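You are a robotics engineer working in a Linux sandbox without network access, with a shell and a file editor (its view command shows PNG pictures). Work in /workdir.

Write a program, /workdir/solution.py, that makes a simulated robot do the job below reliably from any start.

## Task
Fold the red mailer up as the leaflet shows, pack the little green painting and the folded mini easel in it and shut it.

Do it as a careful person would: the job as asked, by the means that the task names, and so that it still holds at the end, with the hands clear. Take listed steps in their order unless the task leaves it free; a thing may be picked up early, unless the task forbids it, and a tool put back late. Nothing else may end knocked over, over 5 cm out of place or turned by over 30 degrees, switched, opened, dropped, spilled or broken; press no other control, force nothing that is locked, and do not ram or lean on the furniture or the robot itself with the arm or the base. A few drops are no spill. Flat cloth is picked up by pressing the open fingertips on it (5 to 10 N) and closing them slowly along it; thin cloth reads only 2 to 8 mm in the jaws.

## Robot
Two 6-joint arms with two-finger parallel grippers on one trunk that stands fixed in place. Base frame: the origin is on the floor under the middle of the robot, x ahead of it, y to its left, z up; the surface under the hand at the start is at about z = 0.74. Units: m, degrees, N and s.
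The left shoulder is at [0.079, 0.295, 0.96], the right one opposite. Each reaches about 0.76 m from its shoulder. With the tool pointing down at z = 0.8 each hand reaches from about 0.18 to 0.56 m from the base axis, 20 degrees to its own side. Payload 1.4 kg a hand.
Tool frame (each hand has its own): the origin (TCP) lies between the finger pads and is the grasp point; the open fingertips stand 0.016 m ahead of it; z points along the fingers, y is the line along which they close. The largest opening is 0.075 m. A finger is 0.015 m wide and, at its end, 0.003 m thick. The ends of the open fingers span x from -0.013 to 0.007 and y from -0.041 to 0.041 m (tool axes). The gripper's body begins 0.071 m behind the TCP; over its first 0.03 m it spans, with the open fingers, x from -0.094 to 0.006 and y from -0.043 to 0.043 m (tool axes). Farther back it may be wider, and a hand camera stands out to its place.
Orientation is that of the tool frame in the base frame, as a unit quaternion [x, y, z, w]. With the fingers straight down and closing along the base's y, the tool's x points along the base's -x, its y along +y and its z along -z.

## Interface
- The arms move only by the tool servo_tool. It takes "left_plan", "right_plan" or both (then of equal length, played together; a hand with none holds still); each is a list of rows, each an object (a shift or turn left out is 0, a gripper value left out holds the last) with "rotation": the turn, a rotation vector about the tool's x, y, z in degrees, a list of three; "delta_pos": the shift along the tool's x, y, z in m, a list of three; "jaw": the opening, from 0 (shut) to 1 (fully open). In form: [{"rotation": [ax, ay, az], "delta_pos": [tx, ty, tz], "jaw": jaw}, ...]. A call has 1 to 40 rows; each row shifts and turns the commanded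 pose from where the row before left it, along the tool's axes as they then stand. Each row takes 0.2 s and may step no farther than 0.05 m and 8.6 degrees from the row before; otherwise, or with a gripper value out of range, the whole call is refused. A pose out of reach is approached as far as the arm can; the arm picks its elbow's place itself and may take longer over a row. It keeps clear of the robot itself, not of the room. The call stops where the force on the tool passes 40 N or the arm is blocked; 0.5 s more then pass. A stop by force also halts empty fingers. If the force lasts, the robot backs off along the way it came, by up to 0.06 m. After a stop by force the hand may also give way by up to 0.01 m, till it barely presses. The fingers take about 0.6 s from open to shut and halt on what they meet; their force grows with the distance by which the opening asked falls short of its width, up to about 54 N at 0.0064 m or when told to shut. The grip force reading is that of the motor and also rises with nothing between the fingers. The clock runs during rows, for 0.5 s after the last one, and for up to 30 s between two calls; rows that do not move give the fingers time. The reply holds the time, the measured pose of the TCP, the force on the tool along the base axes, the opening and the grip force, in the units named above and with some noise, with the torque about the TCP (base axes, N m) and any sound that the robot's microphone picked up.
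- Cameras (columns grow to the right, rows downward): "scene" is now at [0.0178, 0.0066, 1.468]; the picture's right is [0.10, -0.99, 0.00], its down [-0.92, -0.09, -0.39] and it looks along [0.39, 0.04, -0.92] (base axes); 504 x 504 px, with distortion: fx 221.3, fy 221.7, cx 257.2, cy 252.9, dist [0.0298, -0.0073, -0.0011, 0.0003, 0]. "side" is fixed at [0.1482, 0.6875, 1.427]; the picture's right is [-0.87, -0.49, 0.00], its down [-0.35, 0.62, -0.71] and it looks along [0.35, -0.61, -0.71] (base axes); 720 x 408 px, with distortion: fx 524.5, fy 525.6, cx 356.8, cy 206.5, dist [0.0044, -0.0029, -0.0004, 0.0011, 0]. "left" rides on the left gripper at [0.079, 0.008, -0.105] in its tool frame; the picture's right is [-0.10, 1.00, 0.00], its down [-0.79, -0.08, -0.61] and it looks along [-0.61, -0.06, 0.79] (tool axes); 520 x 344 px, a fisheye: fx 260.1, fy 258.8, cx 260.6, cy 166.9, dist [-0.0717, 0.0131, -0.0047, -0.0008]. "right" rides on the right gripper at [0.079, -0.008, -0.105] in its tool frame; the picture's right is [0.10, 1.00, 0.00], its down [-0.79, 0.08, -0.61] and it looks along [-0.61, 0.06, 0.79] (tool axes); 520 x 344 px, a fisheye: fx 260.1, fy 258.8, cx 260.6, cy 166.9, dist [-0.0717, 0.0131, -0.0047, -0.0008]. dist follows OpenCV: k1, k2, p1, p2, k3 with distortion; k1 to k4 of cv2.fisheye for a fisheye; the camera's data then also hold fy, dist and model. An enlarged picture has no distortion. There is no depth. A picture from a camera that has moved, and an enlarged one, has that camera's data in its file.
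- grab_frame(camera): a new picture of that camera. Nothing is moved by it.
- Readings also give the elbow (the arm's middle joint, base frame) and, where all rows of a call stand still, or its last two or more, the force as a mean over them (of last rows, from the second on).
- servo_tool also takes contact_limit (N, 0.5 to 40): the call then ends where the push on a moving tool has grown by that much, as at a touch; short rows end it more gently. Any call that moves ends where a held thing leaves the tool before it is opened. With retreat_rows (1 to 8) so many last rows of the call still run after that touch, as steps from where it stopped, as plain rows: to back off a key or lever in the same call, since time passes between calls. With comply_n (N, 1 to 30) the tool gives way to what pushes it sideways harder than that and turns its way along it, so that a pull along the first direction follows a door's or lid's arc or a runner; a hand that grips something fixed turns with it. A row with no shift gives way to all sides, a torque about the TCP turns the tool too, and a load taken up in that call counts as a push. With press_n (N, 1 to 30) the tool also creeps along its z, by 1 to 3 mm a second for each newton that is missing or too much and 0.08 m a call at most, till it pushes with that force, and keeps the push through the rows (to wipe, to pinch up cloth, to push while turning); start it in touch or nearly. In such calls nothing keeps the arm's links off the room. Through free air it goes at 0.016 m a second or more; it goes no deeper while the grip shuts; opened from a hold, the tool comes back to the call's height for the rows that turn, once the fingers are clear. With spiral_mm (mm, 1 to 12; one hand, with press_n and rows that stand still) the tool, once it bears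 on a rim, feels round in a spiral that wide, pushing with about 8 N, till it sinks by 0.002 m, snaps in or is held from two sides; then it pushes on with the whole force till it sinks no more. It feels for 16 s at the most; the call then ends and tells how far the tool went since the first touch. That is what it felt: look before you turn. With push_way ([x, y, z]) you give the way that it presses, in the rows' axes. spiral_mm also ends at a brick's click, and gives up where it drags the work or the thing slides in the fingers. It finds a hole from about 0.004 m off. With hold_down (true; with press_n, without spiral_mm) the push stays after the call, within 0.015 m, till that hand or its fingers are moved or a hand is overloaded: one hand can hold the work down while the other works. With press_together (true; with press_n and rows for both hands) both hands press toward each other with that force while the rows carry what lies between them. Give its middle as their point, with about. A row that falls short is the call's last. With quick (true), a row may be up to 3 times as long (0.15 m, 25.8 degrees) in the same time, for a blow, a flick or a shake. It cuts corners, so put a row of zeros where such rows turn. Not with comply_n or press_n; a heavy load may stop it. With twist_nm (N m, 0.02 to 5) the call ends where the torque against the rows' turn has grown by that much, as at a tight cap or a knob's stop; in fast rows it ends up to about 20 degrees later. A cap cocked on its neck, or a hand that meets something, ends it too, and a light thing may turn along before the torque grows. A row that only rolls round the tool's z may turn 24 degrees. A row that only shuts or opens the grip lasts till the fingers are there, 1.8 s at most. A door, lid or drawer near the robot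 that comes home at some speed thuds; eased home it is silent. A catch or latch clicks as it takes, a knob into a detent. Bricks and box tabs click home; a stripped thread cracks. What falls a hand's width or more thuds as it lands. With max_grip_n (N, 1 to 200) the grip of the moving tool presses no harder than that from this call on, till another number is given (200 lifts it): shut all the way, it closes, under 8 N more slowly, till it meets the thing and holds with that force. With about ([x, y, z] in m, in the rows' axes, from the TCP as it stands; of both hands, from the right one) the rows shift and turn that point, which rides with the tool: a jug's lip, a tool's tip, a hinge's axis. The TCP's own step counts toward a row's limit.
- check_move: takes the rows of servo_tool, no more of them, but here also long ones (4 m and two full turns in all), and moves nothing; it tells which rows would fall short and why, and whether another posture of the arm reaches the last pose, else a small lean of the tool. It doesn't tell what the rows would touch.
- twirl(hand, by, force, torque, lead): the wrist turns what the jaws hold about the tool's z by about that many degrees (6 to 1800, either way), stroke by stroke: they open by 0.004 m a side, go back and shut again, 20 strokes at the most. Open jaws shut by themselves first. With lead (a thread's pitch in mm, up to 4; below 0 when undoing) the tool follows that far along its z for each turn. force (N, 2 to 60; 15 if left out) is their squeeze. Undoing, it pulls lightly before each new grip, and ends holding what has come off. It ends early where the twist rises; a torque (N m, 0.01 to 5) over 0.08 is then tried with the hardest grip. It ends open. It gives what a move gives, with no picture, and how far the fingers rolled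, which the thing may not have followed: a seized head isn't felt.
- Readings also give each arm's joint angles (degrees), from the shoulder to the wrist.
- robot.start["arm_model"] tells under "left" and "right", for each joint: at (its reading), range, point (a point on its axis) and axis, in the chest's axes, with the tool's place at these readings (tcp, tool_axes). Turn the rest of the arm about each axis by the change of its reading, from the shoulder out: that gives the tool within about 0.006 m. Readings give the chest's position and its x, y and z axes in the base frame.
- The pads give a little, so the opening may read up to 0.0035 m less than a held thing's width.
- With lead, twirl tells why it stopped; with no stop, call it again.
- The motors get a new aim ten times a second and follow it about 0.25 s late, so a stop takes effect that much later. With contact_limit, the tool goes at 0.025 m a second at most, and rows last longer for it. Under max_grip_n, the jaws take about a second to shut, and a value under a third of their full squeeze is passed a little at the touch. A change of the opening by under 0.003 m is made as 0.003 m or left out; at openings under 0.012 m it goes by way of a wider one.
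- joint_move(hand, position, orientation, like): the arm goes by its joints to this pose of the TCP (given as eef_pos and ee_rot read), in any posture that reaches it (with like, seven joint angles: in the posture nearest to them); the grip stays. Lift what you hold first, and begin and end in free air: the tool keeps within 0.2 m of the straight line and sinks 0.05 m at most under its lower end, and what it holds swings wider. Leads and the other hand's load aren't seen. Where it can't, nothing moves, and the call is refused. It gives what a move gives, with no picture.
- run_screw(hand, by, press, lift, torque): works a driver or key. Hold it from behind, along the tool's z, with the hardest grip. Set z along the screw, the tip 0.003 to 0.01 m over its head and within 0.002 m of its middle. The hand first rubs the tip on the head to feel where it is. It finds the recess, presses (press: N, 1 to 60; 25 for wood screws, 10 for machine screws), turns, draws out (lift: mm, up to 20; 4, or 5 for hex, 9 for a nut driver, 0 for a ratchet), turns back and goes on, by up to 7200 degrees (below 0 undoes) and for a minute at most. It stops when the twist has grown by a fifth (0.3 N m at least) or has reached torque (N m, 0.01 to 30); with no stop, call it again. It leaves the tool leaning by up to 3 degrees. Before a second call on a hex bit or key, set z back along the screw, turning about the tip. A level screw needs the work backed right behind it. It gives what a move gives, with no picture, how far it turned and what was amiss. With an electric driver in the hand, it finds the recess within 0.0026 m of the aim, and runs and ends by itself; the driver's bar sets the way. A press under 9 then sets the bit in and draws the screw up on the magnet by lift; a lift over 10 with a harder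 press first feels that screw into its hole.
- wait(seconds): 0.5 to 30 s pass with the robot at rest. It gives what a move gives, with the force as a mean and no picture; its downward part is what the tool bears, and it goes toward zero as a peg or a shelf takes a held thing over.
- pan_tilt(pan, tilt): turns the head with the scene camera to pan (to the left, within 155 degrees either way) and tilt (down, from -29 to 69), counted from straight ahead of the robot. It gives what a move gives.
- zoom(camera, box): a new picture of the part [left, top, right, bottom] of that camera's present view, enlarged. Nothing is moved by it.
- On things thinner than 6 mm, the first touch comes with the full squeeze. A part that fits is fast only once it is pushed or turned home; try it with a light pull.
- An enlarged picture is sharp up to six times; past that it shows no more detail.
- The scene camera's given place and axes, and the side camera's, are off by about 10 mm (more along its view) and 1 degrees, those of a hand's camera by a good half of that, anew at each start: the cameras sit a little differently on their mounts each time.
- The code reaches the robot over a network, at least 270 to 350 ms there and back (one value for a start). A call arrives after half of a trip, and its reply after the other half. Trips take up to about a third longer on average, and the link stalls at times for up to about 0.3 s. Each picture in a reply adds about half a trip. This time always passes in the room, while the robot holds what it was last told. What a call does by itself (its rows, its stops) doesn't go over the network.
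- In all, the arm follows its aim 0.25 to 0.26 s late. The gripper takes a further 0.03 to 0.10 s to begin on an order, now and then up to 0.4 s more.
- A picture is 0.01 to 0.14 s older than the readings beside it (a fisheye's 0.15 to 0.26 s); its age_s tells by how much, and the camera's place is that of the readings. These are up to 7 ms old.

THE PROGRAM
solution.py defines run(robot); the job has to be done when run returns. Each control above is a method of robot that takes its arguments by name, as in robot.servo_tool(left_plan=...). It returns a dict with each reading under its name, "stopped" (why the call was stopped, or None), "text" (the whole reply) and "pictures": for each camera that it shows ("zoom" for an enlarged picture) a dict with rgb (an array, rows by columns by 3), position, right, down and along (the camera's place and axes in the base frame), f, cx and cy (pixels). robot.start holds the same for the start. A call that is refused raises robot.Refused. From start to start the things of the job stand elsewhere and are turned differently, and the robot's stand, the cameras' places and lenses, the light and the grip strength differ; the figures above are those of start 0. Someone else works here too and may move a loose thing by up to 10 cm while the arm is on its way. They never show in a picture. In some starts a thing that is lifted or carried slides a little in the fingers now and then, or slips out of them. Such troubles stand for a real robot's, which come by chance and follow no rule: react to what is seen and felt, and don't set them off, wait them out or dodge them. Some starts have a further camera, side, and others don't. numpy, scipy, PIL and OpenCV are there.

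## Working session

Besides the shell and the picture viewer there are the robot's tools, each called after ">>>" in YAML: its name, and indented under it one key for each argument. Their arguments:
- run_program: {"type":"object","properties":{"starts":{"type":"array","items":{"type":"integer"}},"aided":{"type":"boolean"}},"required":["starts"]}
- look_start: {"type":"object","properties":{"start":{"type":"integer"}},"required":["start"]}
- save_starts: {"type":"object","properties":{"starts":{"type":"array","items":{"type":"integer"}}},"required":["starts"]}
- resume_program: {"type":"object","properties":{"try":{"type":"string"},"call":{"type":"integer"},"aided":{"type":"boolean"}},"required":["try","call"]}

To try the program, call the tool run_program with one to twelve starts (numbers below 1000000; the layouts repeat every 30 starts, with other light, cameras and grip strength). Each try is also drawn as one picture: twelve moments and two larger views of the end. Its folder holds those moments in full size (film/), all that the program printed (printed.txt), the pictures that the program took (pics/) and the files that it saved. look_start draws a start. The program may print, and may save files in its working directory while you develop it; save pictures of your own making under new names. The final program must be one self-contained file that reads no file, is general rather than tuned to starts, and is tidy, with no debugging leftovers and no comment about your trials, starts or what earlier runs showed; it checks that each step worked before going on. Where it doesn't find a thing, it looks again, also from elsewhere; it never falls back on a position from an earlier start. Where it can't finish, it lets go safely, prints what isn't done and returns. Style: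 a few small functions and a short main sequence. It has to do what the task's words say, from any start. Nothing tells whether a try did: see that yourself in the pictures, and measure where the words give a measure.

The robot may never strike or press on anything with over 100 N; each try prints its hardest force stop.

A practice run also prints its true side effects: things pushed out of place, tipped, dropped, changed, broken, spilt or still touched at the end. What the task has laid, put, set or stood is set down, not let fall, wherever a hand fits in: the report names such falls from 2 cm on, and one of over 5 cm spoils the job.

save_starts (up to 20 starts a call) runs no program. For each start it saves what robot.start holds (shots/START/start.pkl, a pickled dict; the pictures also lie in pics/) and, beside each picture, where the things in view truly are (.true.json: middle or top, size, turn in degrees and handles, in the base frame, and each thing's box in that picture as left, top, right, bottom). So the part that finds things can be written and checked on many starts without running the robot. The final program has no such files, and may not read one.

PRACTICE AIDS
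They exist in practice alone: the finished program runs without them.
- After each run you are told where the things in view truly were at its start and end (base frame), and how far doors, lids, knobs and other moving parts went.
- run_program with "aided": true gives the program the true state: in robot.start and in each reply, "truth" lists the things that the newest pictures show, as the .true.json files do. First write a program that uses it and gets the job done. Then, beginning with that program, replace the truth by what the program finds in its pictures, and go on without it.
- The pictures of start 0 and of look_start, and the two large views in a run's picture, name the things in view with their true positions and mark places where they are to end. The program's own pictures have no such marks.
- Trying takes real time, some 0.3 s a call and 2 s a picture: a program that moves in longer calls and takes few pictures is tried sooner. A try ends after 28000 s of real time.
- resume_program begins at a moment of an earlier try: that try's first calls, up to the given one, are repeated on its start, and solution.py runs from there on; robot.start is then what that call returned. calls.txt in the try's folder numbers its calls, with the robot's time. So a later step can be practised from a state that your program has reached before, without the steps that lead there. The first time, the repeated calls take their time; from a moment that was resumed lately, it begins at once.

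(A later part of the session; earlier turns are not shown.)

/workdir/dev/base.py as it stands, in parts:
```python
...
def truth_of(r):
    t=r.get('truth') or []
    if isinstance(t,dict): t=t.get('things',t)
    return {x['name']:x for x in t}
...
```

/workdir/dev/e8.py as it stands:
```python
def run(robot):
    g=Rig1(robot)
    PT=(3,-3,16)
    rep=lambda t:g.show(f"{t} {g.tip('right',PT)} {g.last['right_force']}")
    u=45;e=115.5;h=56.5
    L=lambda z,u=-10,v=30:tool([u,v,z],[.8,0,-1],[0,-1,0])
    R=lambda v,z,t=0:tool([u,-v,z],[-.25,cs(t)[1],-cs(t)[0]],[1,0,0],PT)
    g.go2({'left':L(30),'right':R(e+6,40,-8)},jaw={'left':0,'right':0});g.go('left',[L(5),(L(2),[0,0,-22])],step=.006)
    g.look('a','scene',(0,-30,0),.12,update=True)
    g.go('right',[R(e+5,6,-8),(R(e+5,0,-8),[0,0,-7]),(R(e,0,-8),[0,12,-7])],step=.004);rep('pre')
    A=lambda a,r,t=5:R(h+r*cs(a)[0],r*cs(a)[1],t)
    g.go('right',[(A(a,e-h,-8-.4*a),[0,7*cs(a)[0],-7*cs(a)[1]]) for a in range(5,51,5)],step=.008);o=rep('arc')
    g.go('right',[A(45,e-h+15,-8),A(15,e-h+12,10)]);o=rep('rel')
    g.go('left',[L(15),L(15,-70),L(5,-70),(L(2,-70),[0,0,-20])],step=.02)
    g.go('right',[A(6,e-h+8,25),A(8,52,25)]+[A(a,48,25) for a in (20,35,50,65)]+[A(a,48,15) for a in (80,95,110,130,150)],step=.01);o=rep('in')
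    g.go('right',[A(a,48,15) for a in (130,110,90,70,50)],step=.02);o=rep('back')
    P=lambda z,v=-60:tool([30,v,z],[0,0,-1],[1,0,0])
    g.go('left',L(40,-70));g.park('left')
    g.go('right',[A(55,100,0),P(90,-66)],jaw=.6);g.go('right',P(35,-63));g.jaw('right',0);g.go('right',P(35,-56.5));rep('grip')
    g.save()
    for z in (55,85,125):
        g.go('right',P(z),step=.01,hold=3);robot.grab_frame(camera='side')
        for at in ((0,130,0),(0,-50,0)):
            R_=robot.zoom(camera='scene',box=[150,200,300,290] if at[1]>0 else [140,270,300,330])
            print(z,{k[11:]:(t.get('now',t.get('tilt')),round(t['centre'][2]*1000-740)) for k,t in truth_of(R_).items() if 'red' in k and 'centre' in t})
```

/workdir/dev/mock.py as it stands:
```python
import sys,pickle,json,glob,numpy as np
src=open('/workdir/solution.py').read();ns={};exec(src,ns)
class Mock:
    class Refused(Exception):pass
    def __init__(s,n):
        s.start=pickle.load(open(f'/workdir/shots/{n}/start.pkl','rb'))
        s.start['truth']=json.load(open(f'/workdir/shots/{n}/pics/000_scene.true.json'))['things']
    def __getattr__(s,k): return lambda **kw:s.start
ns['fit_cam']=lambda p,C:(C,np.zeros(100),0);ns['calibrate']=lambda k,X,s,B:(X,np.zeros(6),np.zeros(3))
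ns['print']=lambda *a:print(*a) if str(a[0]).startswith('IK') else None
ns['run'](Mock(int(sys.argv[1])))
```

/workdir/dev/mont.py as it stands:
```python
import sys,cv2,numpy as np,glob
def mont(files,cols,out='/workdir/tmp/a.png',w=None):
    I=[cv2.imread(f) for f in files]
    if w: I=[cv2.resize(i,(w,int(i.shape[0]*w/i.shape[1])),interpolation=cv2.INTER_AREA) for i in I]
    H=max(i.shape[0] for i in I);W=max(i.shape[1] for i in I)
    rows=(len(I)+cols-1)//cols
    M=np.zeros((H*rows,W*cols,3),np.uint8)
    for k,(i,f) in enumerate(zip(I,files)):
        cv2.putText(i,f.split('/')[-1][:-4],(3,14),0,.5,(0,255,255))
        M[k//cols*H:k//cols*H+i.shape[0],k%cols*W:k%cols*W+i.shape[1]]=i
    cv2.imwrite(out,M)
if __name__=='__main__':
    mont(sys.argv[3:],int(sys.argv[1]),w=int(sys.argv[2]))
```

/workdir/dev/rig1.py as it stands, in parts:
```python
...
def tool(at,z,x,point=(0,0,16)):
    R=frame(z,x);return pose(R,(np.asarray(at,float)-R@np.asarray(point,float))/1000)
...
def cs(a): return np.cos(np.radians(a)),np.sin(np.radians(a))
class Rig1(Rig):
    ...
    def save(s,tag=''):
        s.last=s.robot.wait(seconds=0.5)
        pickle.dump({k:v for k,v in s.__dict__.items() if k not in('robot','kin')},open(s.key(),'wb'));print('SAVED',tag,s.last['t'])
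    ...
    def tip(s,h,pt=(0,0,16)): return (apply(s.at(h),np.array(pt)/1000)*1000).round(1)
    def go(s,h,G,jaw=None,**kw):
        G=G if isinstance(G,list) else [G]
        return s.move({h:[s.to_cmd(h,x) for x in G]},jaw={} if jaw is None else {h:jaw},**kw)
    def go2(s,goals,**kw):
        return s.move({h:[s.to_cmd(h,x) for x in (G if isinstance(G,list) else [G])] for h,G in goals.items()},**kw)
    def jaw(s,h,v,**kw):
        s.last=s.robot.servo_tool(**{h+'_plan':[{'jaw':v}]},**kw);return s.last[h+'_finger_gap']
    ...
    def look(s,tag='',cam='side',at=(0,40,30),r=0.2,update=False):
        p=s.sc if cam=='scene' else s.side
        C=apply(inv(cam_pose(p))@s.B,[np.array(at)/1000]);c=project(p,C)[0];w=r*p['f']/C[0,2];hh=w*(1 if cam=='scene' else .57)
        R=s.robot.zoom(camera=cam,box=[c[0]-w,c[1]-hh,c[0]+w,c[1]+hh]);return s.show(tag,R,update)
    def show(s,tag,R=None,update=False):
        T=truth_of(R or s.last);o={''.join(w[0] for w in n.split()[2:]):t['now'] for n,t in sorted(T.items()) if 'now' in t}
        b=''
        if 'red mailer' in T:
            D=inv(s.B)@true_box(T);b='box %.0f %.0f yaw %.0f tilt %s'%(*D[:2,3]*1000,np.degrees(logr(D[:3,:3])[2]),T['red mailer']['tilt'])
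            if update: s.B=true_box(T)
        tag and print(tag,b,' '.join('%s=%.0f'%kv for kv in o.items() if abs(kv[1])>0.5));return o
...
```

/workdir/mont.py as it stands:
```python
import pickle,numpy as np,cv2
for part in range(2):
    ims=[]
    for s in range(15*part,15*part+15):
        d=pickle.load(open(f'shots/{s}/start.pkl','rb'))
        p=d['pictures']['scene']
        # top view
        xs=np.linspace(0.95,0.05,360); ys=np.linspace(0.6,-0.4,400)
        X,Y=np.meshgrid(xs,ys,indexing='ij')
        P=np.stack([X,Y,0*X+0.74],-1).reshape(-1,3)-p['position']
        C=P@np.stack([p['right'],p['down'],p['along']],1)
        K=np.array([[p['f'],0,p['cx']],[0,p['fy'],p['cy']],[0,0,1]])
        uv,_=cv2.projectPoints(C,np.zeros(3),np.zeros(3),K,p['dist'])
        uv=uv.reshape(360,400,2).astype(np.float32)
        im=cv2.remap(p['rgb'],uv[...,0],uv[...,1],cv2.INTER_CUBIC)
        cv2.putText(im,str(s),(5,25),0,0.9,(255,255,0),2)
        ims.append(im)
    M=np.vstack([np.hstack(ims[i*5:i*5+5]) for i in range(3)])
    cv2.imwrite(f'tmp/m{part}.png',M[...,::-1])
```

>>> resume_program:
  try: "009_start14"
  call: 28
  aided: true

```text
start 14: the program ran to its end; ended at 108 s after 28 calls; force stops 0; side effects: none; picture: runs/029_start14/film.png
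truly, at the start (base frame, m): red mailer middle [0.397, 0.016, 0.741], turned -98.0 degrees; little green painting middle [0.405, -0.271, 0.748], turned 179.0 degrees; red mailer inside top [0.401, 0.016, 0.743], turned -98.0 degrees; folded mini easel middle [0.51, -0.235, 0.749], turned -61.0 degrees; drain hopper middle [0.335, 0.54, 0.765], turned -90.0 degrees; red mailer right inner wall middle [0.37, -0.165, 0.741], turned to 0.0 degrees (shut 90.0, open 0.0); catch beaker middle [0.335, 0.315, 0.775], turned -90.0 degrees; red mailer right wall top middle [0.375, -0.133, 0.741], turned to 0.0 degrees (shut 90.0, open 0.0); thumb nut middle [0.431, 0.315, 0.757], turned -90.0 degrees; red mailer right outer wall middle [0.38, -0.1, 0.741], turned to -0.0 degrees (shut 90.0, open 0.0); thumb nut middle [0.483, 0.315, 0.757], turned -90.0 degrees; spacer tube middle [0.529, 0.315, 0.787], turned -90.0 degrees; red mailer right back ear middle [0.465, -0.104, 0.741], turned to 0.0 degrees (shut 90.0, open 0.0); red mailer right front ear middle [0.297, -0.08, 0.741], turned to -0.0 degrees (shut 90.0, open 0.0); peg board middle [0.505, 0.315, 0.753], turned -90.0 degrees; spacer tube middle [0.579, 0.315, 0.787], turned -90.0 degrees
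truly, at the end (base frame, m): red mailer middle [0.397, 0.018, 0.742], turned -98.0 degrees; little green painting middle [0.405, -0.271, 0.748], turned 179.0 degrees; red mailer inside top [0.401, 0.017, 0.743], turned -98.0 degrees; folded mini easel middle [0.51, -0.235, 0.749], turned -61.0 degrees; red mailer front wall middle [0.312, 0.031, 0.742], turned to 0.0 degrees (shut 90.0, open 0.0); red mailer right front ear middle [0.297, -0.078, 0.742], turned to 0.0 degrees (shut 90.0, open 0.0); red mailer right outer wall middle [0.38, -0.099, 0.742], turned to 0.0 degrees (shut 90.0, open 0.0); red mailer right wall top middle [0.375, -0.131, 0.742], turned to -0.0 degrees (shut 90.0, open 0.0); red mailer left front ear middle [0.329, 0.139, 0.742], turned to 0.0 degrees (shut 90.0, open 0.0); catch beaker middle [0.335, 0.315, 0.775], turned -90.0 degrees; red mailer back wall middle [0.482, 0.005, 0.741], turned to -0.0 degrees (shut 90.0, open 0.0); red mailer right inner wall middle [0.37, -0.163, 0.742], turned to -0.0 degrees (shut 90.0, open 0.0); red mailer left outer wall middle [0.414, 0.135, 0.742], turned to 0.1 degrees (shut 90.0, open 0.0); red mailer right back ear middle [0.465, -0.103, 0.742], turned to 0.0 degrees (shut 90.0, open 0.0); red mailer left wall top middle [0.419, 0.167, 0.742], turned to -0.0 degrees (shut 90.0, open 0.0); red mailer left back ear middle [0.497, 0.114, 0.742], turned to 0.0 degrees (shut 90.0, open 0.0)
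truly, parts that move: red mailer right inner wall turns from 90 (shut) to 0 (open) degrees: 0 at the start, 0 to 0 on the way, -0 at the end; red mailer right wall top turns from 90 (shut) to 0 (open) degrees: 0 at the start, 0 to 0 on the way, -0 at the end; red mailer right outer wall turns from 90 (shut) to 0 (open) degrees: -0 at the start, -0 to -0 on the way, 0 at the end; red mailer right back ear turns from 90 (shut) to 0 (open) degrees: 0 at the start, 0 to 0 on the way, 0 at the end; red mailer right front ear turns from 90 (shut) to 0 (open) degrees: -0 at the start, -0 to -0 on the way, 0 at the end; red mailer left inner wall turns from 90 (shut) to 0 (open) degrees: 0 at the start, 0 to 0 on the way, -0 at the end; red mailer left front ear turns from 90 (shut) to 0 (open) degrees: -0 at the start, -0 to -0 on the way, 0 at the end; red mailer left wall top turns from 90 (shut) to 0 (open) degrees: 0 at the start, 0 to 0 on the way, -0 at the end
a box 0 0 yaw 0 tilt 0 
pre [  51.1 -112.3    0.5] [-10.0, -2.2, 3.6] box 0 0 yaw 0 tilt 0 
arc [ 41.8 -74.5  37.7] [-3.1, -1.5, -0.3] box 0 0 yaw 0 tilt 0 
rel [  50.6 -132.1   18.7] [1.4, 2.1, 0.1] box 0 0 yaw 0 tilt 0 
in [ 48.3 -16.4  25. ] [-1.8, -1.2, 0.7] box -1 -0 yaw 0 tilt 0 
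back [ 48.8 -89.8  34.8] [1.2, 0.7, -0.4] box -1 -0 yaw 0 tilt 0 
grip [ 31.8 -54.8  35.6] [-1.6, -3.1, 0.1] box -2 -0 yaw 0 tilt 0 
SAVED  96.5
55 {'': (0, 2), 'front wall': (0.0, 2), 'right front ear': (0.0, 2), 'right outer wall': (0.0, 2), 'right wall top': (-0.0, 2), 'left front ear': (0.0, 2), 'back wall': (-0.0, 1), 'right inner wall': (-0.0, 2), 'left outer wall': (0.1, 2), 'right back ear': (0.0, 2), 'left wall top': (-0.0, 2), 'left back ear': (0.0, 2)}
55 {'': (0, 2), 'front wall': (0.0, 2), 'right front ear': (0.0, 2), 'right outer wall': (0.0, 2), 'right wall top': (-0.0, 2), 'left front ear': (0.0, 2), 'back wall': (-0.0, 1), 'right inner wall': (-0.0, 2), 'left outer wall': (0.1, 2), 'right back ear': (0.0, 2), 'left wall top': (-0.0, 2), 'left back ear': (0.0, 2)}
85 {'': (0, 2), 'front wall': (0.0, 2), 'right front ear': (0.0, 2), 'right outer wall': (0.0, 2), 'right wall top': (-0.0, 2), 'left front ear': (0.0, 2), 'back wall': (-0.0, 1), 'right inner wall': (-0.0, 2), 'left outer wall': (0.1, 2), 'right back ear': (0.0, 2), 'left wall top': (-0.0, 2), 'left back ear': (0.0, 2)}
85 {'': (0, 2), 'front wall': (0.0, 2), 'right front ear': (0.0, 2), 'right outer wall': (0.0, 2), 'right wall top': (-0.0, 2), 'left front ear': (0.0, 2), 'back wall': (-0.0, 1), 'right inner wall': (-0.0, 2), 'left outer wall': (0.1, 2), 'right back ear': (0.0, 2), 'left wall top': (-0.0, 2), 'left back ear': (0.0, 2)}
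125 {'': (0, 2), 'front wall': (0.0, 2), 'right front ear': (0.0, 2), 'right outer wall': (0.0, 2), 'right wall top': (-0.0, 2), 'left front ear': (0.0, 2), 'back wall': (-0.0, 1), 'right inner wall': (-0.0, 2), 'left outer wall': (0.1, 2), 'right back ear': (0.0, 2), 'left wall top': (-0.0, 2), 'left back ear': (0.0, 2)}
125 {'': (0, 2), 'front wall': (0.0, 2), 'right front ear': (0.0, 2), 'right outer wall': (0.0, 2), 'right wall top': (-0.0, 2), 'left front ear': (0.0, 2), 'back wall': (-0.0, 1), 'right inner wall': (-0.0, 2), 'left outer wall': (0.1, 2), 'right back ear': (0.0, 2), 'left wall top': (-0.0, 2), 'left back ear': (0.0, 2)}
```

```bash
cd /workdir; d=$(ls -d runs/* | tail -1); python3 dev/mont.py 2 0 $(ls $d/pics/*side.png | tail -2); grep wait $d/calls.txt
```

```text
28 58.0 s wait
44 96.5 s wait
```

View /workdir/tmp/a.png

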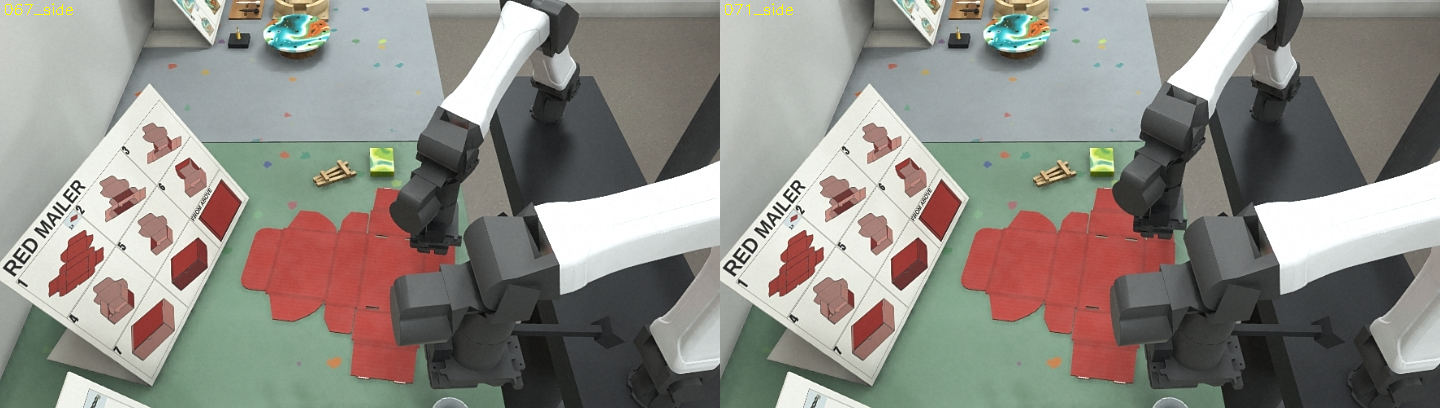

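```bash
cd /workdir; cat > dev/e9.py <<'E'
def run(robot):
    g=Rig1(robot)
    PT=(3,-3,16)
    u=45;e=115.5;h=56.5
    L=lambda z,u=-10,v=30:tool([u,v,z],[.8,0,-1],[0,-1,0])
    R=lambda v,z,t=0:tool([u,-v,z],[-lean,cs(t)[1],-cs(t)[0]],[1,0,0],PT)
    lean=0
    g.go2({'left':L(30),'right':R(e+6,40,-8)},jaw={'left':0,'right':0});g.go('left',[L(5),(L(2),[0,0,-22])],step=.006)
    g.look('a','scene',(0,-30,0),.12,update=True)
    def rep(t): print('  ',t,g.tip('right',PT),g.last['right_force'],truth_of(g.last)['red mailer front wall']['now'])
    for lean,t0 in ((.25,-8),(0,-8),(0,-16),(.25,-16)):
        print(lean,t0)
        g.go('right',[R(e+6,6,t0),(R(e+6,0,t0),[0,0,-7])],step=.004);rep('down')
        robot.zoom(camera='right',box=[220,150,300,210])
        g.go('right',[(R(e,0,t0),[0,12,-7])],step=.004);rep('pre')
        robot.zoom(camera='right',box=[220,150,300,210])
        A=lambda a,r,t=5:R(h+r*cs(a)[0],r*cs(a)[1],t)
        for a in (2,5,9):
            g.go('right',[(A(a,e-h,t0-.4*a),[0,7*cs(a)[0],-7*cs(a)[1]])],step=.008);rep(a)
        robot.zoom(camera='right',box=[220,150,300,210])
        g.last=robot.wait(seconds=4);rep('w')
        g.go('right',[R(e+10,15,t0)])
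E
./mk dev/e9.py; python3 dev/mock.py 14
```

```text
Traceback (most recent call last):
  File "/workdir/dev/mock.py", line 11, in <module>
    ns['run'](Mock(int(sys.argv[1])))
    ~~~~~~~~~^^^^^^^^^^^^^^^^^^^^^^^^
  File "<string>", line 269, in run
  File "<string>", line 266, in rep
KeyError: 'red mailer front wall'
```

>>> resume_program:
  try: "009_start14"
  call: 28
  aided: true

```text
start 14: the program ran to its end; ended at 132 s after 43 calls; force stops 0; side effects: mailer is still touched; picture: runs/030_start14/film.png
truly, at the start (base frame, m): red mailer middle [0.397, 0.016, 0.741], turned -98.0 degrees; little green painting middle [0.405, -0.271, 0.748], turned 179.0 degrees; red mailer inside top [0.401, 0.016, 0.743], turned -98.0 degrees; folded mini easel middle [0.51, -0.235, 0.749], turned -61.0 degrees; drain hopper middle [0.335, 0.54, 0.765], turned -90.0 degrees; red mailer right inner wall middle [0.37, -0.165, 0.741], turned to 0.0 degrees (shut 90.0, open 0.0); catch beaker middle [0.335, 0.315, 0.775], turned -90.0 degrees; red mailer right wall top middle [0.375, -0.133, 0.741], turned to 0.0 degrees (shut 90.0, open 0.0); thumb nut middle [0.431, 0.315, 0.757], turned -90.0 degrees; red mailer right outer wall middle [0.38, -0.1, 0.741], turned to -0.0 degrees (shut 90.0, open 0.0); thumb nut middle [0.483, 0.315, 0.757], turned -90.0 degrees; spacer tube middle [0.529, 0.315, 0.787], turned -90.0 degrees; red mailer right back ear middle [0.465, -0.104, 0.741], turned to 0.0 degrees (shut 90.0, open 0.0); red mailer right front ear middle [0.297, -0.08, 0.741], turned to -0.0 degrees (shut 90.0, open 0.0); peg board middle [0.505, 0.315, 0.753], turned -90.0 degrees; spacer tube middle [0.579, 0.315, 0.787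], turned -90.0 degrees
truly, at the end (base frame, m): red mailer middle [0.398, 0.016, 0.741], turned -98.0 degrees; little green painting middle [0.405, -0.271, 0.748], turned 179.0 degrees; red mailer inside top [0.401, 0.015, 0.743], turned -98.0 degrees; folded mini easel middle [0.51, -0.235, 0.749], turned -61.0 degrees; red mailer back wall middle [0.483, 0.004, 0.741], turned to 0.0 degrees (shut 90.0, open 0.0); red mailer front wall middle [0.313, 0.028, 0.741], turned to -0.0 degrees (shut 90.0, open 0.0); red mailer right front ear middle [0.298, -0.081, 0.742], turned to 0.0 degrees (shut 90.0, open 0.0); red mailer left outer wall middle [0.414, 0.133, 0.742], turned to 0.1 degrees (shut 90.0, open 0.0); red mailer left back ear middle [0.497, 0.113, 0.742], turned to 0.0 degrees (shut 90.0, open 0.0); red mailer left wall top middle [0.418, 0.165, 0.742], turned to -0.0 degrees (shut 90.0, open 0.0); red mailer left front ear middle [0.329, 0.136, 0.741], turned to 0.0 degrees (shut 90.0, open 0.0); red mailer right outer wall middle [0.381, -0.101, 0.742], turned to 0.0 degrees (shut 90.0, open 0.0); red mailer lid middle [0.566, -0.008, 0.742], turned to -0.0 degrees (shut 90.0, open 0.0); red mailer right back ear middle [0.466, -0.105, 0.742], turned to 0.0 degrees (shut 90.0, open 0.0); red mailer left lid wing middle [0.581, 0.09, 0.742], turned to 0.0 degrees (shut 90.0, open 0.0); red mailer left inner wall middle [0.423, 0.197, 0.742], turned to -0.0 degrees (shut 90.0, open 0.0)
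truly, parts that move: red mailer right inner wall turns from 90 (shut) to 0 (open) degrees: 0 at the start, 0 to 0 on the way, 0 at the end; red mailer right wall top turns from 90 (shut) to 0 (open) degrees: 0 at the start, 0 to 0 on the way, -0 at the end; red mailer right outer wall turns from 90 (shut) to 0 (open) degrees: -0 at the start, -0 to -0 on the way, 0 at the end; red mailer right back ear turns from 90 (shut) to 0 (open) degrees: 0 at the start, 0 to 0 on the way, 0 at the end; red mailer right front ear turns from 90 (shut) to 0 (open) degrees: -0 at the start, -0 to -0 on the way, 0 at the end; red mailer left inner wall turns from 90 (shut) to 0 (open) degrees: 0 at the start, 0 to 0 on the way, -0 at the end; red mailer left front ear turns from 90 (shut) to 0 (open) degrees: -0 at the start, -0 to -0 on the way, 0 at the end; red mailer left wall top turns from 90 (shut) to 0 (open) degrees: 0 at the start, 0 to 0 on the way, -0 at the end
a box 0 0 yaw 0 tilt 0 
0.25 -8
   down [  49.8 -121.7    0.2] [-2.1, -1.9, 6.9] -0.0
   pre [  50.5 -112.5    0.7] [-9.1, -0.5, 3.2] -0.0
   2 [  49.9 -113.2    2.4] [-6.7, -0.7, -1.6] 1.0
   5 [  49.7 -113.1    4.7] [-5.6, -1.8, -1.0] 3.4
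   9 [  50.  -112.5    9.7] [-7.4, -1.9, -1.4] 8.4
   w [  50.3 -112.6    9.6] [-3.5, 0.1, -0.8] 8.3
0 -8
   down [  43.  -120.7   -0.2] [-0.6, -1.7, 6.3] 0.5
   pre [  44.  -112.4   -0.2] [-9.1, 1.7, 6.3] 0.4
   2 [  43.8 -113.3    1.6] [-6.4, 0.2, 0.5] 1.8
   5 [  43.5 -113.1    4.8] [-5.8, -0.6, 0.2] 4.8
   9 [  43.8 -112.6    8.7] [-7.4, -1.5, -1.0] 8.9
   w [  43.9 -112.5    8.8] [-5.8, -0.7, -0.8] 8.8
0 -16
   down [  45.  -118.8   -0.4] [-1.2, -1.4, 5.9] 0.0
   pre [  45.5 -112.7   -0.4] [-10.6, -0.9, 2.7] 0.0
   2 [  45.4 -113.6    3.4] [-7.5, -2.3, -0.6] 3.4
   5 [  45.5 -113.3    5.1] [-7.6, -2.3, -1.4] 5.2
   9 [  43.5 -105.3    7.5] [-1.9, -1.7, 0.1] -0.0
   w [ 40.3 -97.1   6.4] [-1.5, -0.8, 0.7] -0.0
0.25 -16
   down [  48.8 -121.2   -0.1] [-0.1, -1.0, 7.9] -0.0
   pre [  49.7 -112.1   -0. ] [-9.3, 1.5, 5.1] -0.0
   2 [  49.  -113.1    2.5] [-6.6, -1.5, -0.7] 1.7
   5 [  49.  -112.7    5. ] [-8.1, -1.5, 0.0] 4.7
   9 [  44.5 -104.2    8.8] [-1.6, -1.1, 0.0] -0.0
   w [ 40.9 -96.6   7.7] [-1.3, -1.1, 0.9] -0.0
```

```bash
cd /workdir; ./last 12 3 360
```

```text
40 81.2 s wait
50 97.6 s wait
60 113.8 s wait
70 130.6 s wait
```

View /workdir/tmp/a.png

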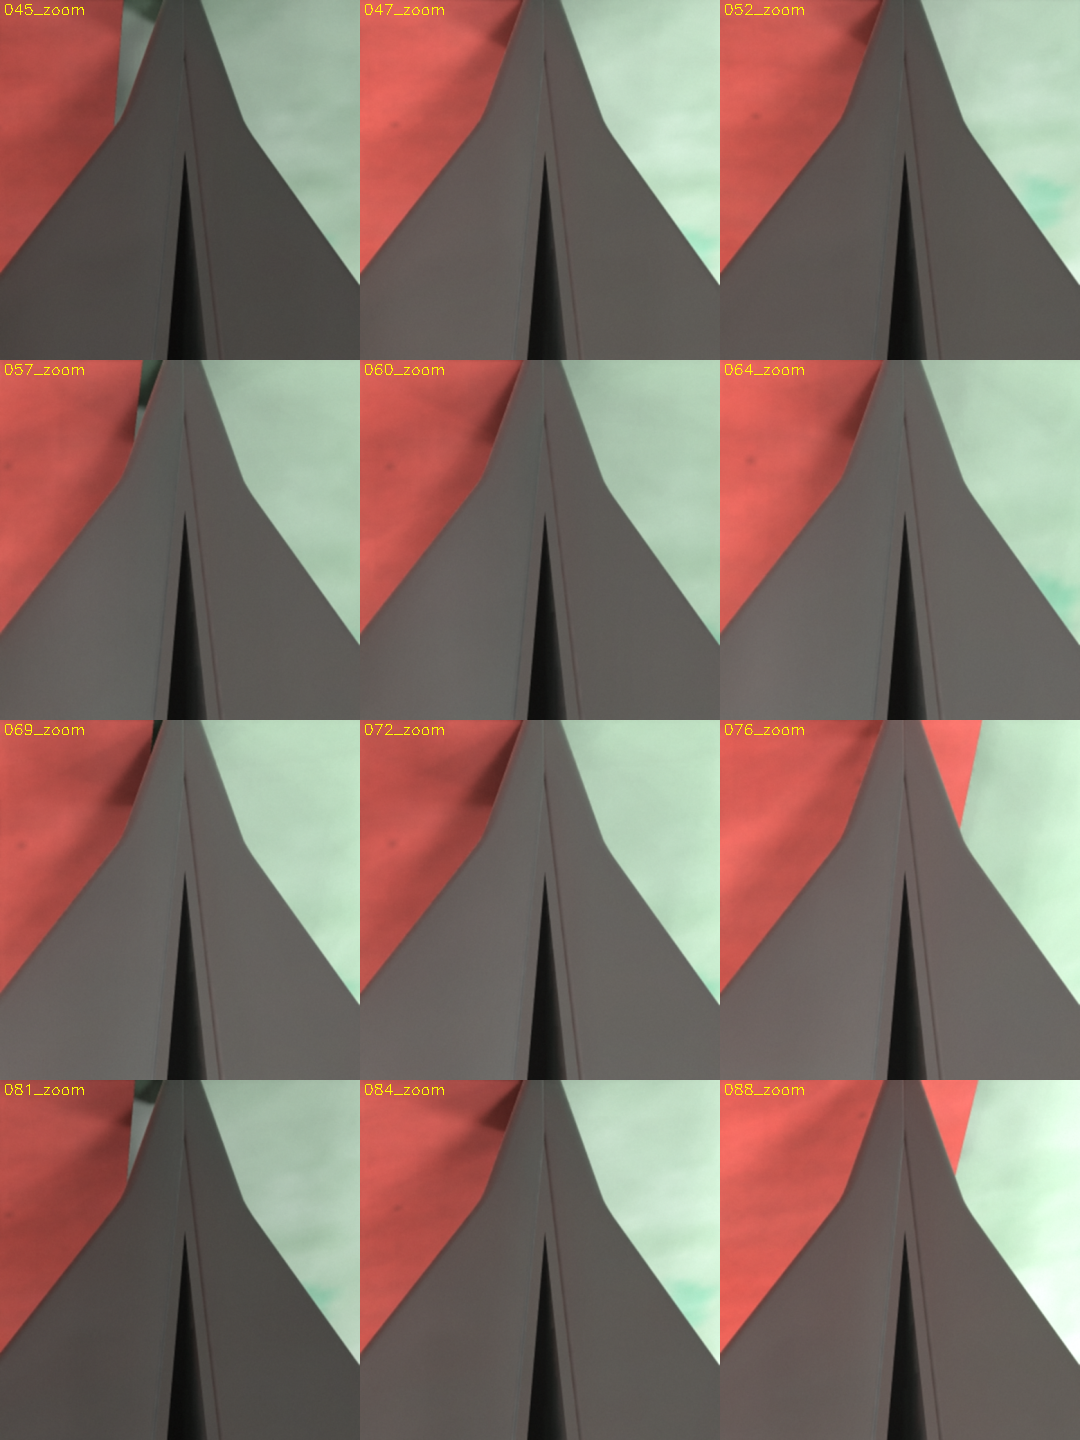

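```bash
cd /workdir; python3 - <<'E'
s=open('dev/e8.py').read()
i=s.index("    g.go('right',[R(e+5,6");j=s.index("    g.go('right',[A(45")
s=s[:i]+'''    A=lambda a,r,t=5:R(h+r*cs(a)[0],r*cs(a)[1],t)
    for t0 in (-4,-2,-7):
        g.go('right',[R(e+5,6,t0),(R(e+5,0,t0),[0,0,-7]),(R(e,0,t0),[0,12,-7])],step=.004);rep('pre')
        robot.zoom(camera='right',box=[235,120,285,170])
        g.go('right',[(A(a,e-h,t0-.45*a),[0,7*cs(a)[0],-7*cs(a)[1]]) for a in range(5,51,5)],step=.008);o=rep('arc')
        robot.zoom(camera='right',box=[235,120,285,170])
        if o['fw']>35: break
        g.go('right',[A(45,e-h+15,-8),R(e+10,25)])
    else: return
'''+s[j:]
s=s.replace('[-.25,cs','[0,cs').replace("for z in (55,85,125)","for z in (65,105)").replace("if 'red' in k and 'centre' in t","if 'red' in k and 'centre' in t and 'left' not in k").replace('[150,200,300,290]','[170,190,270,280]')
open('dev/e8.py','w').write(s)
E
./mk dev/e8.py
```

```text
(no output)
```

>>> resume_program:
  try: "009_start14"
  call: 28
  aided: true

```text
start 14: the program ran to its end; ended at 115 s after 31 calls; force stops 0; side effects: mailer front is still touched; picture: runs/031_start14/film.png
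truly, at the start (base frame, m): red mailer middle [0.397, 0.016, 0.741], turned -98.0 degrees; little green painting middle [0.405, -0.271, 0.748], turned 179.0 degrees; red mailer inside top [0.401, 0.016, 0.743], turned -98.0 degrees; folded mini easel middle [0.51, -0.235, 0.749], turned -61.0 degrees; drain hopper middle [0.335, 0.54, 0.765], turned -90.0 degrees; red mailer right inner wall middle [0.37, -0.165, 0.741], turned to 0.0 degrees (shut 90.0, open 0.0); catch beaker middle [0.335, 0.315, 0.775], turned -90.0 degrees; red mailer right wall top middle [0.375, -0.133, 0.741], turned to 0.0 degrees (shut 90.0, open 0.0); thumb nut middle [0.431, 0.315, 0.757], turned -90.0 degrees; red mailer right outer wall middle [0.38, -0.1, 0.741], turned to -0.0 degrees (shut 90.0, open 0.0); thumb nut middle [0.483, 0.315, 0.757], turned -90.0 degrees; spacer tube middle [0.529, 0.315, 0.787], turned -90.0 degrees; red mailer right back ear middle [0.465, -0.104, 0.741], turned to 0.0 degrees (shut 90.0, open 0.0); red mailer right front ear middle [0.297, -0.08, 0.741], turned to -0.0 degrees (shut 90.0, open 0.0); peg board middle [0.505, 0.315, 0.753], turned -90.0 degrees; spacer tube middle [0.579, 0.315, 0.787], turned -90.0 degrees
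truly, at the end (base frame, m): red mailer middle [0.397, 0.003, 0.778], turned -98.0 degrees; little green painting middle [0.405, -0.271, 0.748], turned 179.0 degrees; red mailer inside top [0.402, 0.002, 0.778], turned -98.0 degrees; folded mini easel middle [0.51, -0.235, 0.749], turned -61.0 degrees; red mailer front wall middle [0.341, 0.01, 0.819], turned to 74.9 degrees (shut 90.0, open 0.0); red mailer right front ear middle [0.327, -0.099, 0.818], turned to -0.0 degrees (shut 90.0, open 0.0); red mailer left front ear middle [0.356, 0.119, 0.818], turned to 0.0 degrees (shut 90.0, open 0.0); red mailer right outer wall middle [0.382, -0.114, 0.778], turned to 0.1 degrees (shut 90.0, open 0.0); red mailer right wall top middle [0.377, -0.147, 0.778], turned to -0.0 degrees (shut 90.0, open 0.0); red mailer left outer wall middle [0.413, 0.12, 0.778], turned to 0.1 degrees (shut 90.0, open 0.0); red mailer back wall middle [0.481, -0.009, 0.761], turned to 3.8 degrees (shut 90.0, open 0.0); red mailer right inner wall middle [0.373, -0.179, 0.778], turned to -0.0 degrees (shut 90.0, open 0.0); red mailer right back ear middle [0.465, -0.117, 0.761], turned to 0.1 degrees (shut 90.0, open 0.0); red mailer left wall top middle [0.417, 0.152, 0.778], turned to -0.0 degrees (shut 90.0, open 0.0); catch beaker middle [0.335, 0.315, 0.775], turned -90.0 degrees; red mailer left back ear middle [0.494, 0.1, 0.762], turned to 1.2 degrees (shut 90.0, open 0.0)
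truly, parts that move: red mailer right inner wall turns from 90 (shut) to 0 (open) degrees: 0 at the start, 0 to 0 on the way, -0 at the end; red mailer right wall top turns from 90 (shut) to 0 (open) degrees: 0 at the start, 0 to 0 on the way, -0 at the end; red mailer right outer wall turns from 90 (shut) to 0 (open) degrees: -0 at the start, -0 to 0.1 on the way, 0.1 at the end; red mailer right back ear turns from 90 (shut) to 0 (open) degrees: 0 at the start, 0 to 0.1 on the way, 0.1 at the end; red mailer right front ear turns from 90 (shut) to 0 (open) degrees: -0 at the start, -0 to -0 on the way, -0 at the end; red mailer left inner wall turns from 90 (shut) to 0 (open) degrees: 0 at the start, 0 to 0 on the way, -0 at the end; red mailer left front ear turns from 90 (shut) to 0 (open) degrees: -0 at the start, -0 to -0 on the way, 0 at the end; red mailer left wall top turns from 90 (shut) to 0 (open) degrees: 0 at the start, 0 to 0 on the way, -0 at the end
a box 0 0 yaw 0 tilt 0 
pre [  46.4 -112.8    0.5] [-9.2, -2.6, 3.5] box 0 0 yaw 0 tilt 0 
IK gap 2 [array([0.4303, 0.0548, 0.727 ]), array([ 0.3122, -0.0038,  0.7945])]
arc [ 38.5 -75.1  35.9] [-3.4, -2.1, -0.4] box 0 0 yaw 0 tilt 0 fw=4 low=1
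pre [  47.3 -113.     0.6] [-8.4, 1.5, 4.3] box 0 0 yaw 0 tilt 0 fw=4 low=1
IK gap 2 [array([0.4303, 0.0548, 0.727 ]), array([ 0.3113, -0.0036,  0.7952])]
arc [ 47.2 -93.9  42.8] [-7.7, -3.4, 0.3] box 0 0 yaw 0 tilt 0 fw=51
rel [  51.  -131.    16.1] [1.0, 1.4, -0.8] box 0 0 yaw 0 tilt 0 fw=23
in [ 57.5 -32.6  24.4] [-6.8, -1.9, 3.9] box 6 14 yaw 8 tilt 0 fw=98 lbe=1 llw=1
back [ 48.4 -89.6  34.6] [1.8, 1.7, -0.5] box 6 14 yaw 9 tilt 0 fw=49 lbe=1 llw=1
grip [ 36.  -51.8  42.1] [-2.6, -1.5, 9.2] box 14 31 yaw 0 tilt 0 fw=57 lbe=1
SAVED  107.3
65 {'': (4, 6), 'front wall': (82.4, 39), 'right front ear': (-0.0, 38), 'right outer wall': (0.1, 6), 'right wall top': (-0.0, 6), 'back wall': (2.6, 2), 'right back ear': (0.1, 2), 'right inner wall': (-0.0, 7)}
65 {'': (4, 6), 'front wall': (82.4, 39), 'right front ear': (-0.0, 38), 'right outer wall': (0.1, 6), 'right wall top': (-0.0, 7), 'back wall': (2.6, 2), 'right back ear': (0.1, 2), 'right inner wall': (-0.0, 7)}
105 {'': (12, 38), 'front wall': (74.9, 79), 'right front ear': (-0.0, 78), 'right outer wall': (0.1, 38), 'right wall top': (-0.0, 38), 'back wall': (3.8, 21), 'right inner wall': (-0.0, 38), 'right back ear': (0.1, 21)}
105 {'': (13, 38), 'front wall': (74.9, 79), 'right front ear': (-0.0, 78), 'right outer wall': (0.1, 38), 'right wall top': (-0.0, 38), 'back wall': (3.8, 21), 'right inner wall': (-0.0, 38), 'right back ear': (0.1, 21)}
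```

```bash
cd /workdir; d=$(ls -d runs/* | tail -1); python3 dev/mont.py 3 400 $(ls $d/pics/*zoom.png | sed -n 2,3p) $(ls $d/pics/*side.png | tail -1); grep wait $d/calls.txt
```

```text
28 58.0 s wait
51 107.3 s wait
```

View /workdir/tmp/a.png

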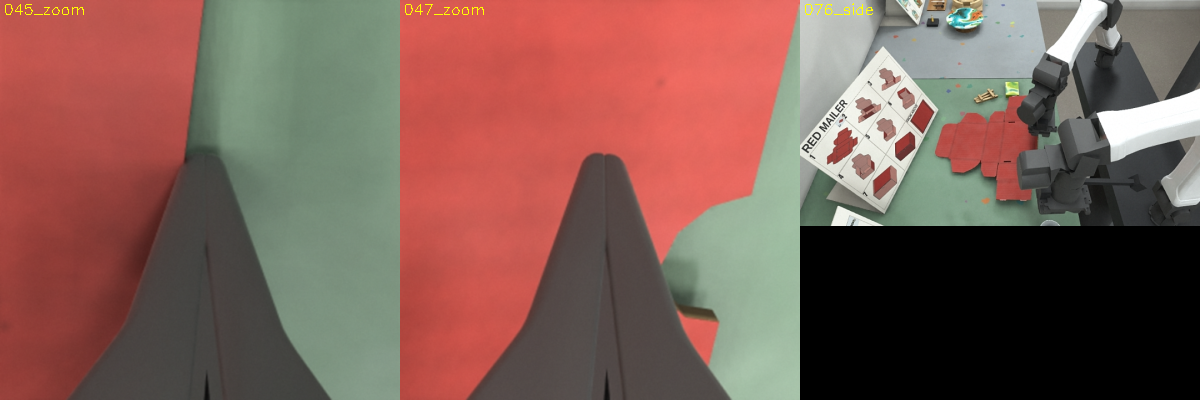

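```bash
cd /workdir; cat > dev/e9.py <<'E'
def run(robot):
    g=Rig1(robot)
    PT=(3,-3,16)
    rep=lambda t:g.show(f"{t} t={g.last['t']} {g.tip('right',PT)} {g.last['right_force']}")
    u=45;e=115.5;h=56.5
    L=lambda z,u=-50,v=30:tool([u,v,z],[.8,0,-1],[0,-1,0])
    R=lambda v,z,t=0:tool([u,-v,z],[-.3,cs(t)[1],-cs(t)[0]],[1,0,0],PT)
    A=lambda a,r,t=15:R(h+r*cs(a)[0],r*cs(a)[1],t)
    g.jaw('right',.5);g.go('right',[R(70,90),R(130,70)]);g.jaw('right',0)
    g.look('a','scene',(0,-30,0),.12,update=True)
    g.go('left',L(80),step=.045);g.go('left',[L(5),(L(2),[0,0,-22])],step=.01)
    g.go('right',[A(15,70),A(25,48)]);rep('in')
    def w(t): g.last=robot.wait(seconds=t)
    for dwell in (0,0,0,10,30,90):
        g.go('right',[A(a,48) for a in (50,70,85,93)],step=.01)
        for i in range(0,dwell,30): w(min(30,dwell))
        rep('held %d'%dwell)
        g.go('right',[A(a,48) for a in (70,50,35)],step=.02);rep(' rel');w(5);rep(' +5')
    w(30);rep('+35')
    g.go('right',[A(30,80,0),A(70,80,0),A(110,70,0),A(100,45,0)]+[A(a,45,0) for a in (80,60,40,20,8)]);rep('flat')
    g.go('right',[A(a,45,0) for a in (20,40,60,80,100)]);rep('rel');w(5);rep('+5')
    g.go('right',A(100,100,0));g.save()
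E
./mk dev/e9.py; python3 dev/mock.py 14
```

```text
(no output)
```

>>> resume_program:
  try: "031_start14"
  call: 51
  aided: true

```text
start 14: the program ran to its end; ended at 358 s after 36 calls; force stops 0; side effects: mailer is still touched; picture: runs/032_start14/film.png
truly, at the start (base frame, m): red mailer middle [0.397, 0.016, 0.741], turned -98.0 degrees; little green painting middle [0.405, -0.271, 0.748], turned 179.0 degrees; red mailer inside top [0.401, 0.016, 0.743], turned -98.0 degrees; folded mini easel middle [0.51, -0.235, 0.749], turned -61.0 degrees; drain hopper middle [0.335, 0.54, 0.765], turned -90.0 degrees; red mailer right inner wall middle [0.37, -0.165, 0.741], turned to 0.0 degrees (shut 90.0, open 0.0); catch beaker middle [0.335, 0.315, 0.775], turned -90.0 degrees; red mailer right wall top middle [0.375, -0.133, 0.741], turned to 0.0 degrees (shut 90.0, open 0.0); thumb nut middle [0.431, 0.315, 0.757], turned -90.0 degrees; red mailer right outer wall middle [0.38, -0.1, 0.741], turned to -0.0 degrees (shut 90.0, open 0.0); thumb nut middle [0.483, 0.315, 0.757], turned -90.0 degrees; spacer tube middle [0.529, 0.315, 0.787], turned -90.0 degrees; red mailer right back ear middle [0.465, -0.104, 0.741], turned to 0.0 degrees (shut 90.0, open 0.0); red mailer right front ear middle [0.297, -0.08, 0.741], turned to -0.0 degrees (shut 90.0, open 0.0); peg board middle [0.505, 0.315, 0.753], turned -90.0 degrees; spacer tube middle [0.579, 0.315, 0.787], turned -90.0 degrees
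truly, at the end (base frame, m): red mailer middle [0.427, -0.005, 0.741], turned -97.0 degrees; little green painting middle [0.405, -0.271, 0.748], turned 179.0 degrees; red mailer inside top [0.431, -0.005, 0.743], turned -97.0 degrees; folded mini easel middle [0.51, -0.235, 0.749], turned -61.0 degrees; red mailer left outer wall middle [0.441, 0.112, 0.742], turned to 0.1 degrees (shut 90.0, open 0.0); red mailer left back ear middle [0.524, 0.094, 0.742], turned to 1.0 degrees (shut 90.0, open 0.0); red mailer back wall middle [0.513, -0.015, 0.741], turned to 0.0 degrees (shut 90.0, open 0.0); red mailer left wall top middle [0.445, 0.145, 0.742], turned to -0.1 degrees (shut 90.0, open 0.0); red mailer front wall middle [0.345, 0.005, 0.754], turned to 24.5 degrees (shut 90.0, open 0.0); red mailer left front ear middle [0.358, 0.114, 0.753], turned to -0.0 degrees (shut 90.0, open 0.0); red mailer left inner wall middle [0.449, 0.177, 0.742], turned to -0.0 degrees (shut 90.0, open 0.0); red mailer right front ear middle [0.333, -0.104, 0.753], turned to -0.0 degrees (shut 90.0, open 0.0); red mailer right outer wall middle [0.413, -0.122, 0.742], turned to 0.0 degrees (shut 90.0, open 0.0); red mailer left lid wing middle [0.609, 0.073, 0.742], turned to 0.9 degrees (shut 90.0, open 0.0); red mailer lid middle [0.596, -0.025, 0.742], turned to -0.0 degrees (shut 90.0, open 0.0); red mailer right wall top middle [0.409, -0.155, 0.742], turned to -0.0 degrees (shut 90.0, open 0.0)
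truly, parts that move: red mailer right inner wall turns from 90 (shut) to 0 (open) degrees: 0 at the start, 0 to 0 on the way, -0 at the end; red mailer right wall top turns from 90 (shut) to 0 (open) degrees: 0 at the start, 0 to 0 on the way, -0 at the end; red mailer right outer wall turns from 90 (shut) to 0 (open) degrees: -0 at the start, -0 to 0.1 on the way, 0 at the end; red mailer right back ear turns from 90 (shut) to 0 (open) degrees: 0 at the start, 0 to 0.1 on the way, 0.1 at the end; red mailer right front ear turns from 90 (shut) to 0 (open) degrees: -0 at the start, -0 to -0 on the way, -0 at the end; red mailer left inner wall turns from 90 (shut) to 0 (open) degrees: 0 at the start, 0 to 0 on the way, -0 at the end; red mailer left front ear turns from 90 (shut) to 0 (open) degrees: -0 at the start, -0 to -0 on the way, -0 at the end; red mailer left wall top turns from 90 (shut) to 0 (open) degrees: 0 at the start, -0.1 to 0 on the way, -0.1 at the end
a box 14 31 yaw 0 tilt 0 fw=49
in t=120.4 [  45.9 -104.3   20.4] [-0.7, -0.7, 2.1] box 0 0 yaw 0 tilt 0 fw=49 lbe=1 llw=1
held 0 t=122.9 [ 44.7 -58.3  47.2] [-4.8, -0.6, 1.5] box 0 0 yaw 0 tilt 0 fw=85 lbe=1 llw=1
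 rel t=124.4 [ 47.  -97.9  27.6] [0.0, -0.7, 1.1] box 0 0 yaw 0 tilt 0 fw=49 lbe=1 llw=1
 +5 t=130.3 [ 46.  -97.1  27.8] [0.9, -0.4, 0.3] box 0 0 yaw 0 tilt 0 fw=49 lbe=1 llw=1
held 0 t=132.6 [ 45.2 -59.9  47. ] [-4.4, -1.4, -0.2] box 0 0 yaw 0 tilt 0 fw=84 lbe=1 llw=1
 rel t=134.1 [ 47.5 -99.   28.6] [0.7, -0.9, 1.7] box 1 0 yaw 0 tilt 0 fw=49 lbe=1 llw=1
 +5 t=140.0 [ 46.1 -97.9  29. ] [0.7, -0.6, 0.8] box 1 0 yaw 0 tilt 0 fw=49 lbe=1 llw=1
held 0 t=142.2 [ 44.8 -58.8  48.3] [-5.2, -0.9, 2.7] box 1 0 yaw 0 tilt 0 fw=85 lbe=1 llw=1
 rel t=143.8 [ 45.7 -99.3  29.2] [-0.4, 0.6, 0.8] box 1 0 yaw 1 tilt 0 fw=49 lbe=1 llw=1
 +5 t=149.6 [ 44.4 -98.2  29.1] [-0.1, -0.7, 1.4] box 1 0 yaw 1 tilt 0 fw=49 lbe=1 llw=1
held 10 t=162.7 [ 44.4 -58.1  47.8] [-2.7, 0.7, 2.4] box 1 0 yaw 1 tilt 0 fw=86 lbe=1 llw=1
 rel t=164.2 [ 46.9 -99.5  29.2] [0.4, 0.3, 1.7] box 1 0 yaw 1 tilt 0 fw=49 lbe=1 llw=1
 +5 t=170.1 [ 45.8 -98.7  29.3] [0.5, -0.4, 1.1] box 1 0 yaw 1 tilt 0 fw=49 lbe=1 llw=1
held 30 t=203.3 [ 43.9 -58.1  47.3] [-3.1, 0.1, 2.6] box 1 1 yaw 1 tilt 0 fw=86 lbe=1 llw=1
 rel t=204.8 [ 46.6 -98.8  28.7] [-1.1, -0.2, 2.0] box 1 1 yaw 1 tilt 0 fw=49 lbe=1 llw=1
 +5 t=210.7 [ 44.8 -98.   28.6] [-0.2, -0.4, 0.4] box 2 1 yaw 1 tilt 0 fw=49 lbe=1 llw=1
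held 90 t=305.6 [ 44.5 -59.   46.9] [-1.8, 1.2, 2.6] box 3 1 yaw 1 tilt 0 fw=84 lbe=1 llw=1
 rel t=307.0 [ 46.  -98.3  28.2] [-0.2, -0.8, 1.2] box 3 1 yaw 1 tilt 0 fw=49 lbe=1 llw=1
 +5 t=312.9 [ 44.5 -97.   27.7] [0.3, -1.6, 0.6] box 3 1 yaw 1 tilt 0 fw=49 lbe=1 llw=1
+35 t=343.7 [ 44.5 -96.9  27.2] [-1.0, -1.1, 0.4] box 3 1 yaw 1 tilt 0 fw=49 lbe=1 llw=1
flat t=347.0 [ 48.7 -99.7   8.8] [0.4, -1.8, 2.3] box 3 1 yaw 1 tilt 0 fw=6 lbe=1 llw=1
rel t=348.9 [ 43.3 -46.7  45. ] [-1.4, -1.3, 0.3] box 3 1 yaw 1 tilt 0 fw=24 lbe=1 llw=1
+5 t=354.8 [ 43.5 -47.5  44.4] [-1.9, -0.7, 0.4] box 3 1 yaw 1 tilt 0 fw=24 lbe=1 llw=1
SAVED  357.4
```

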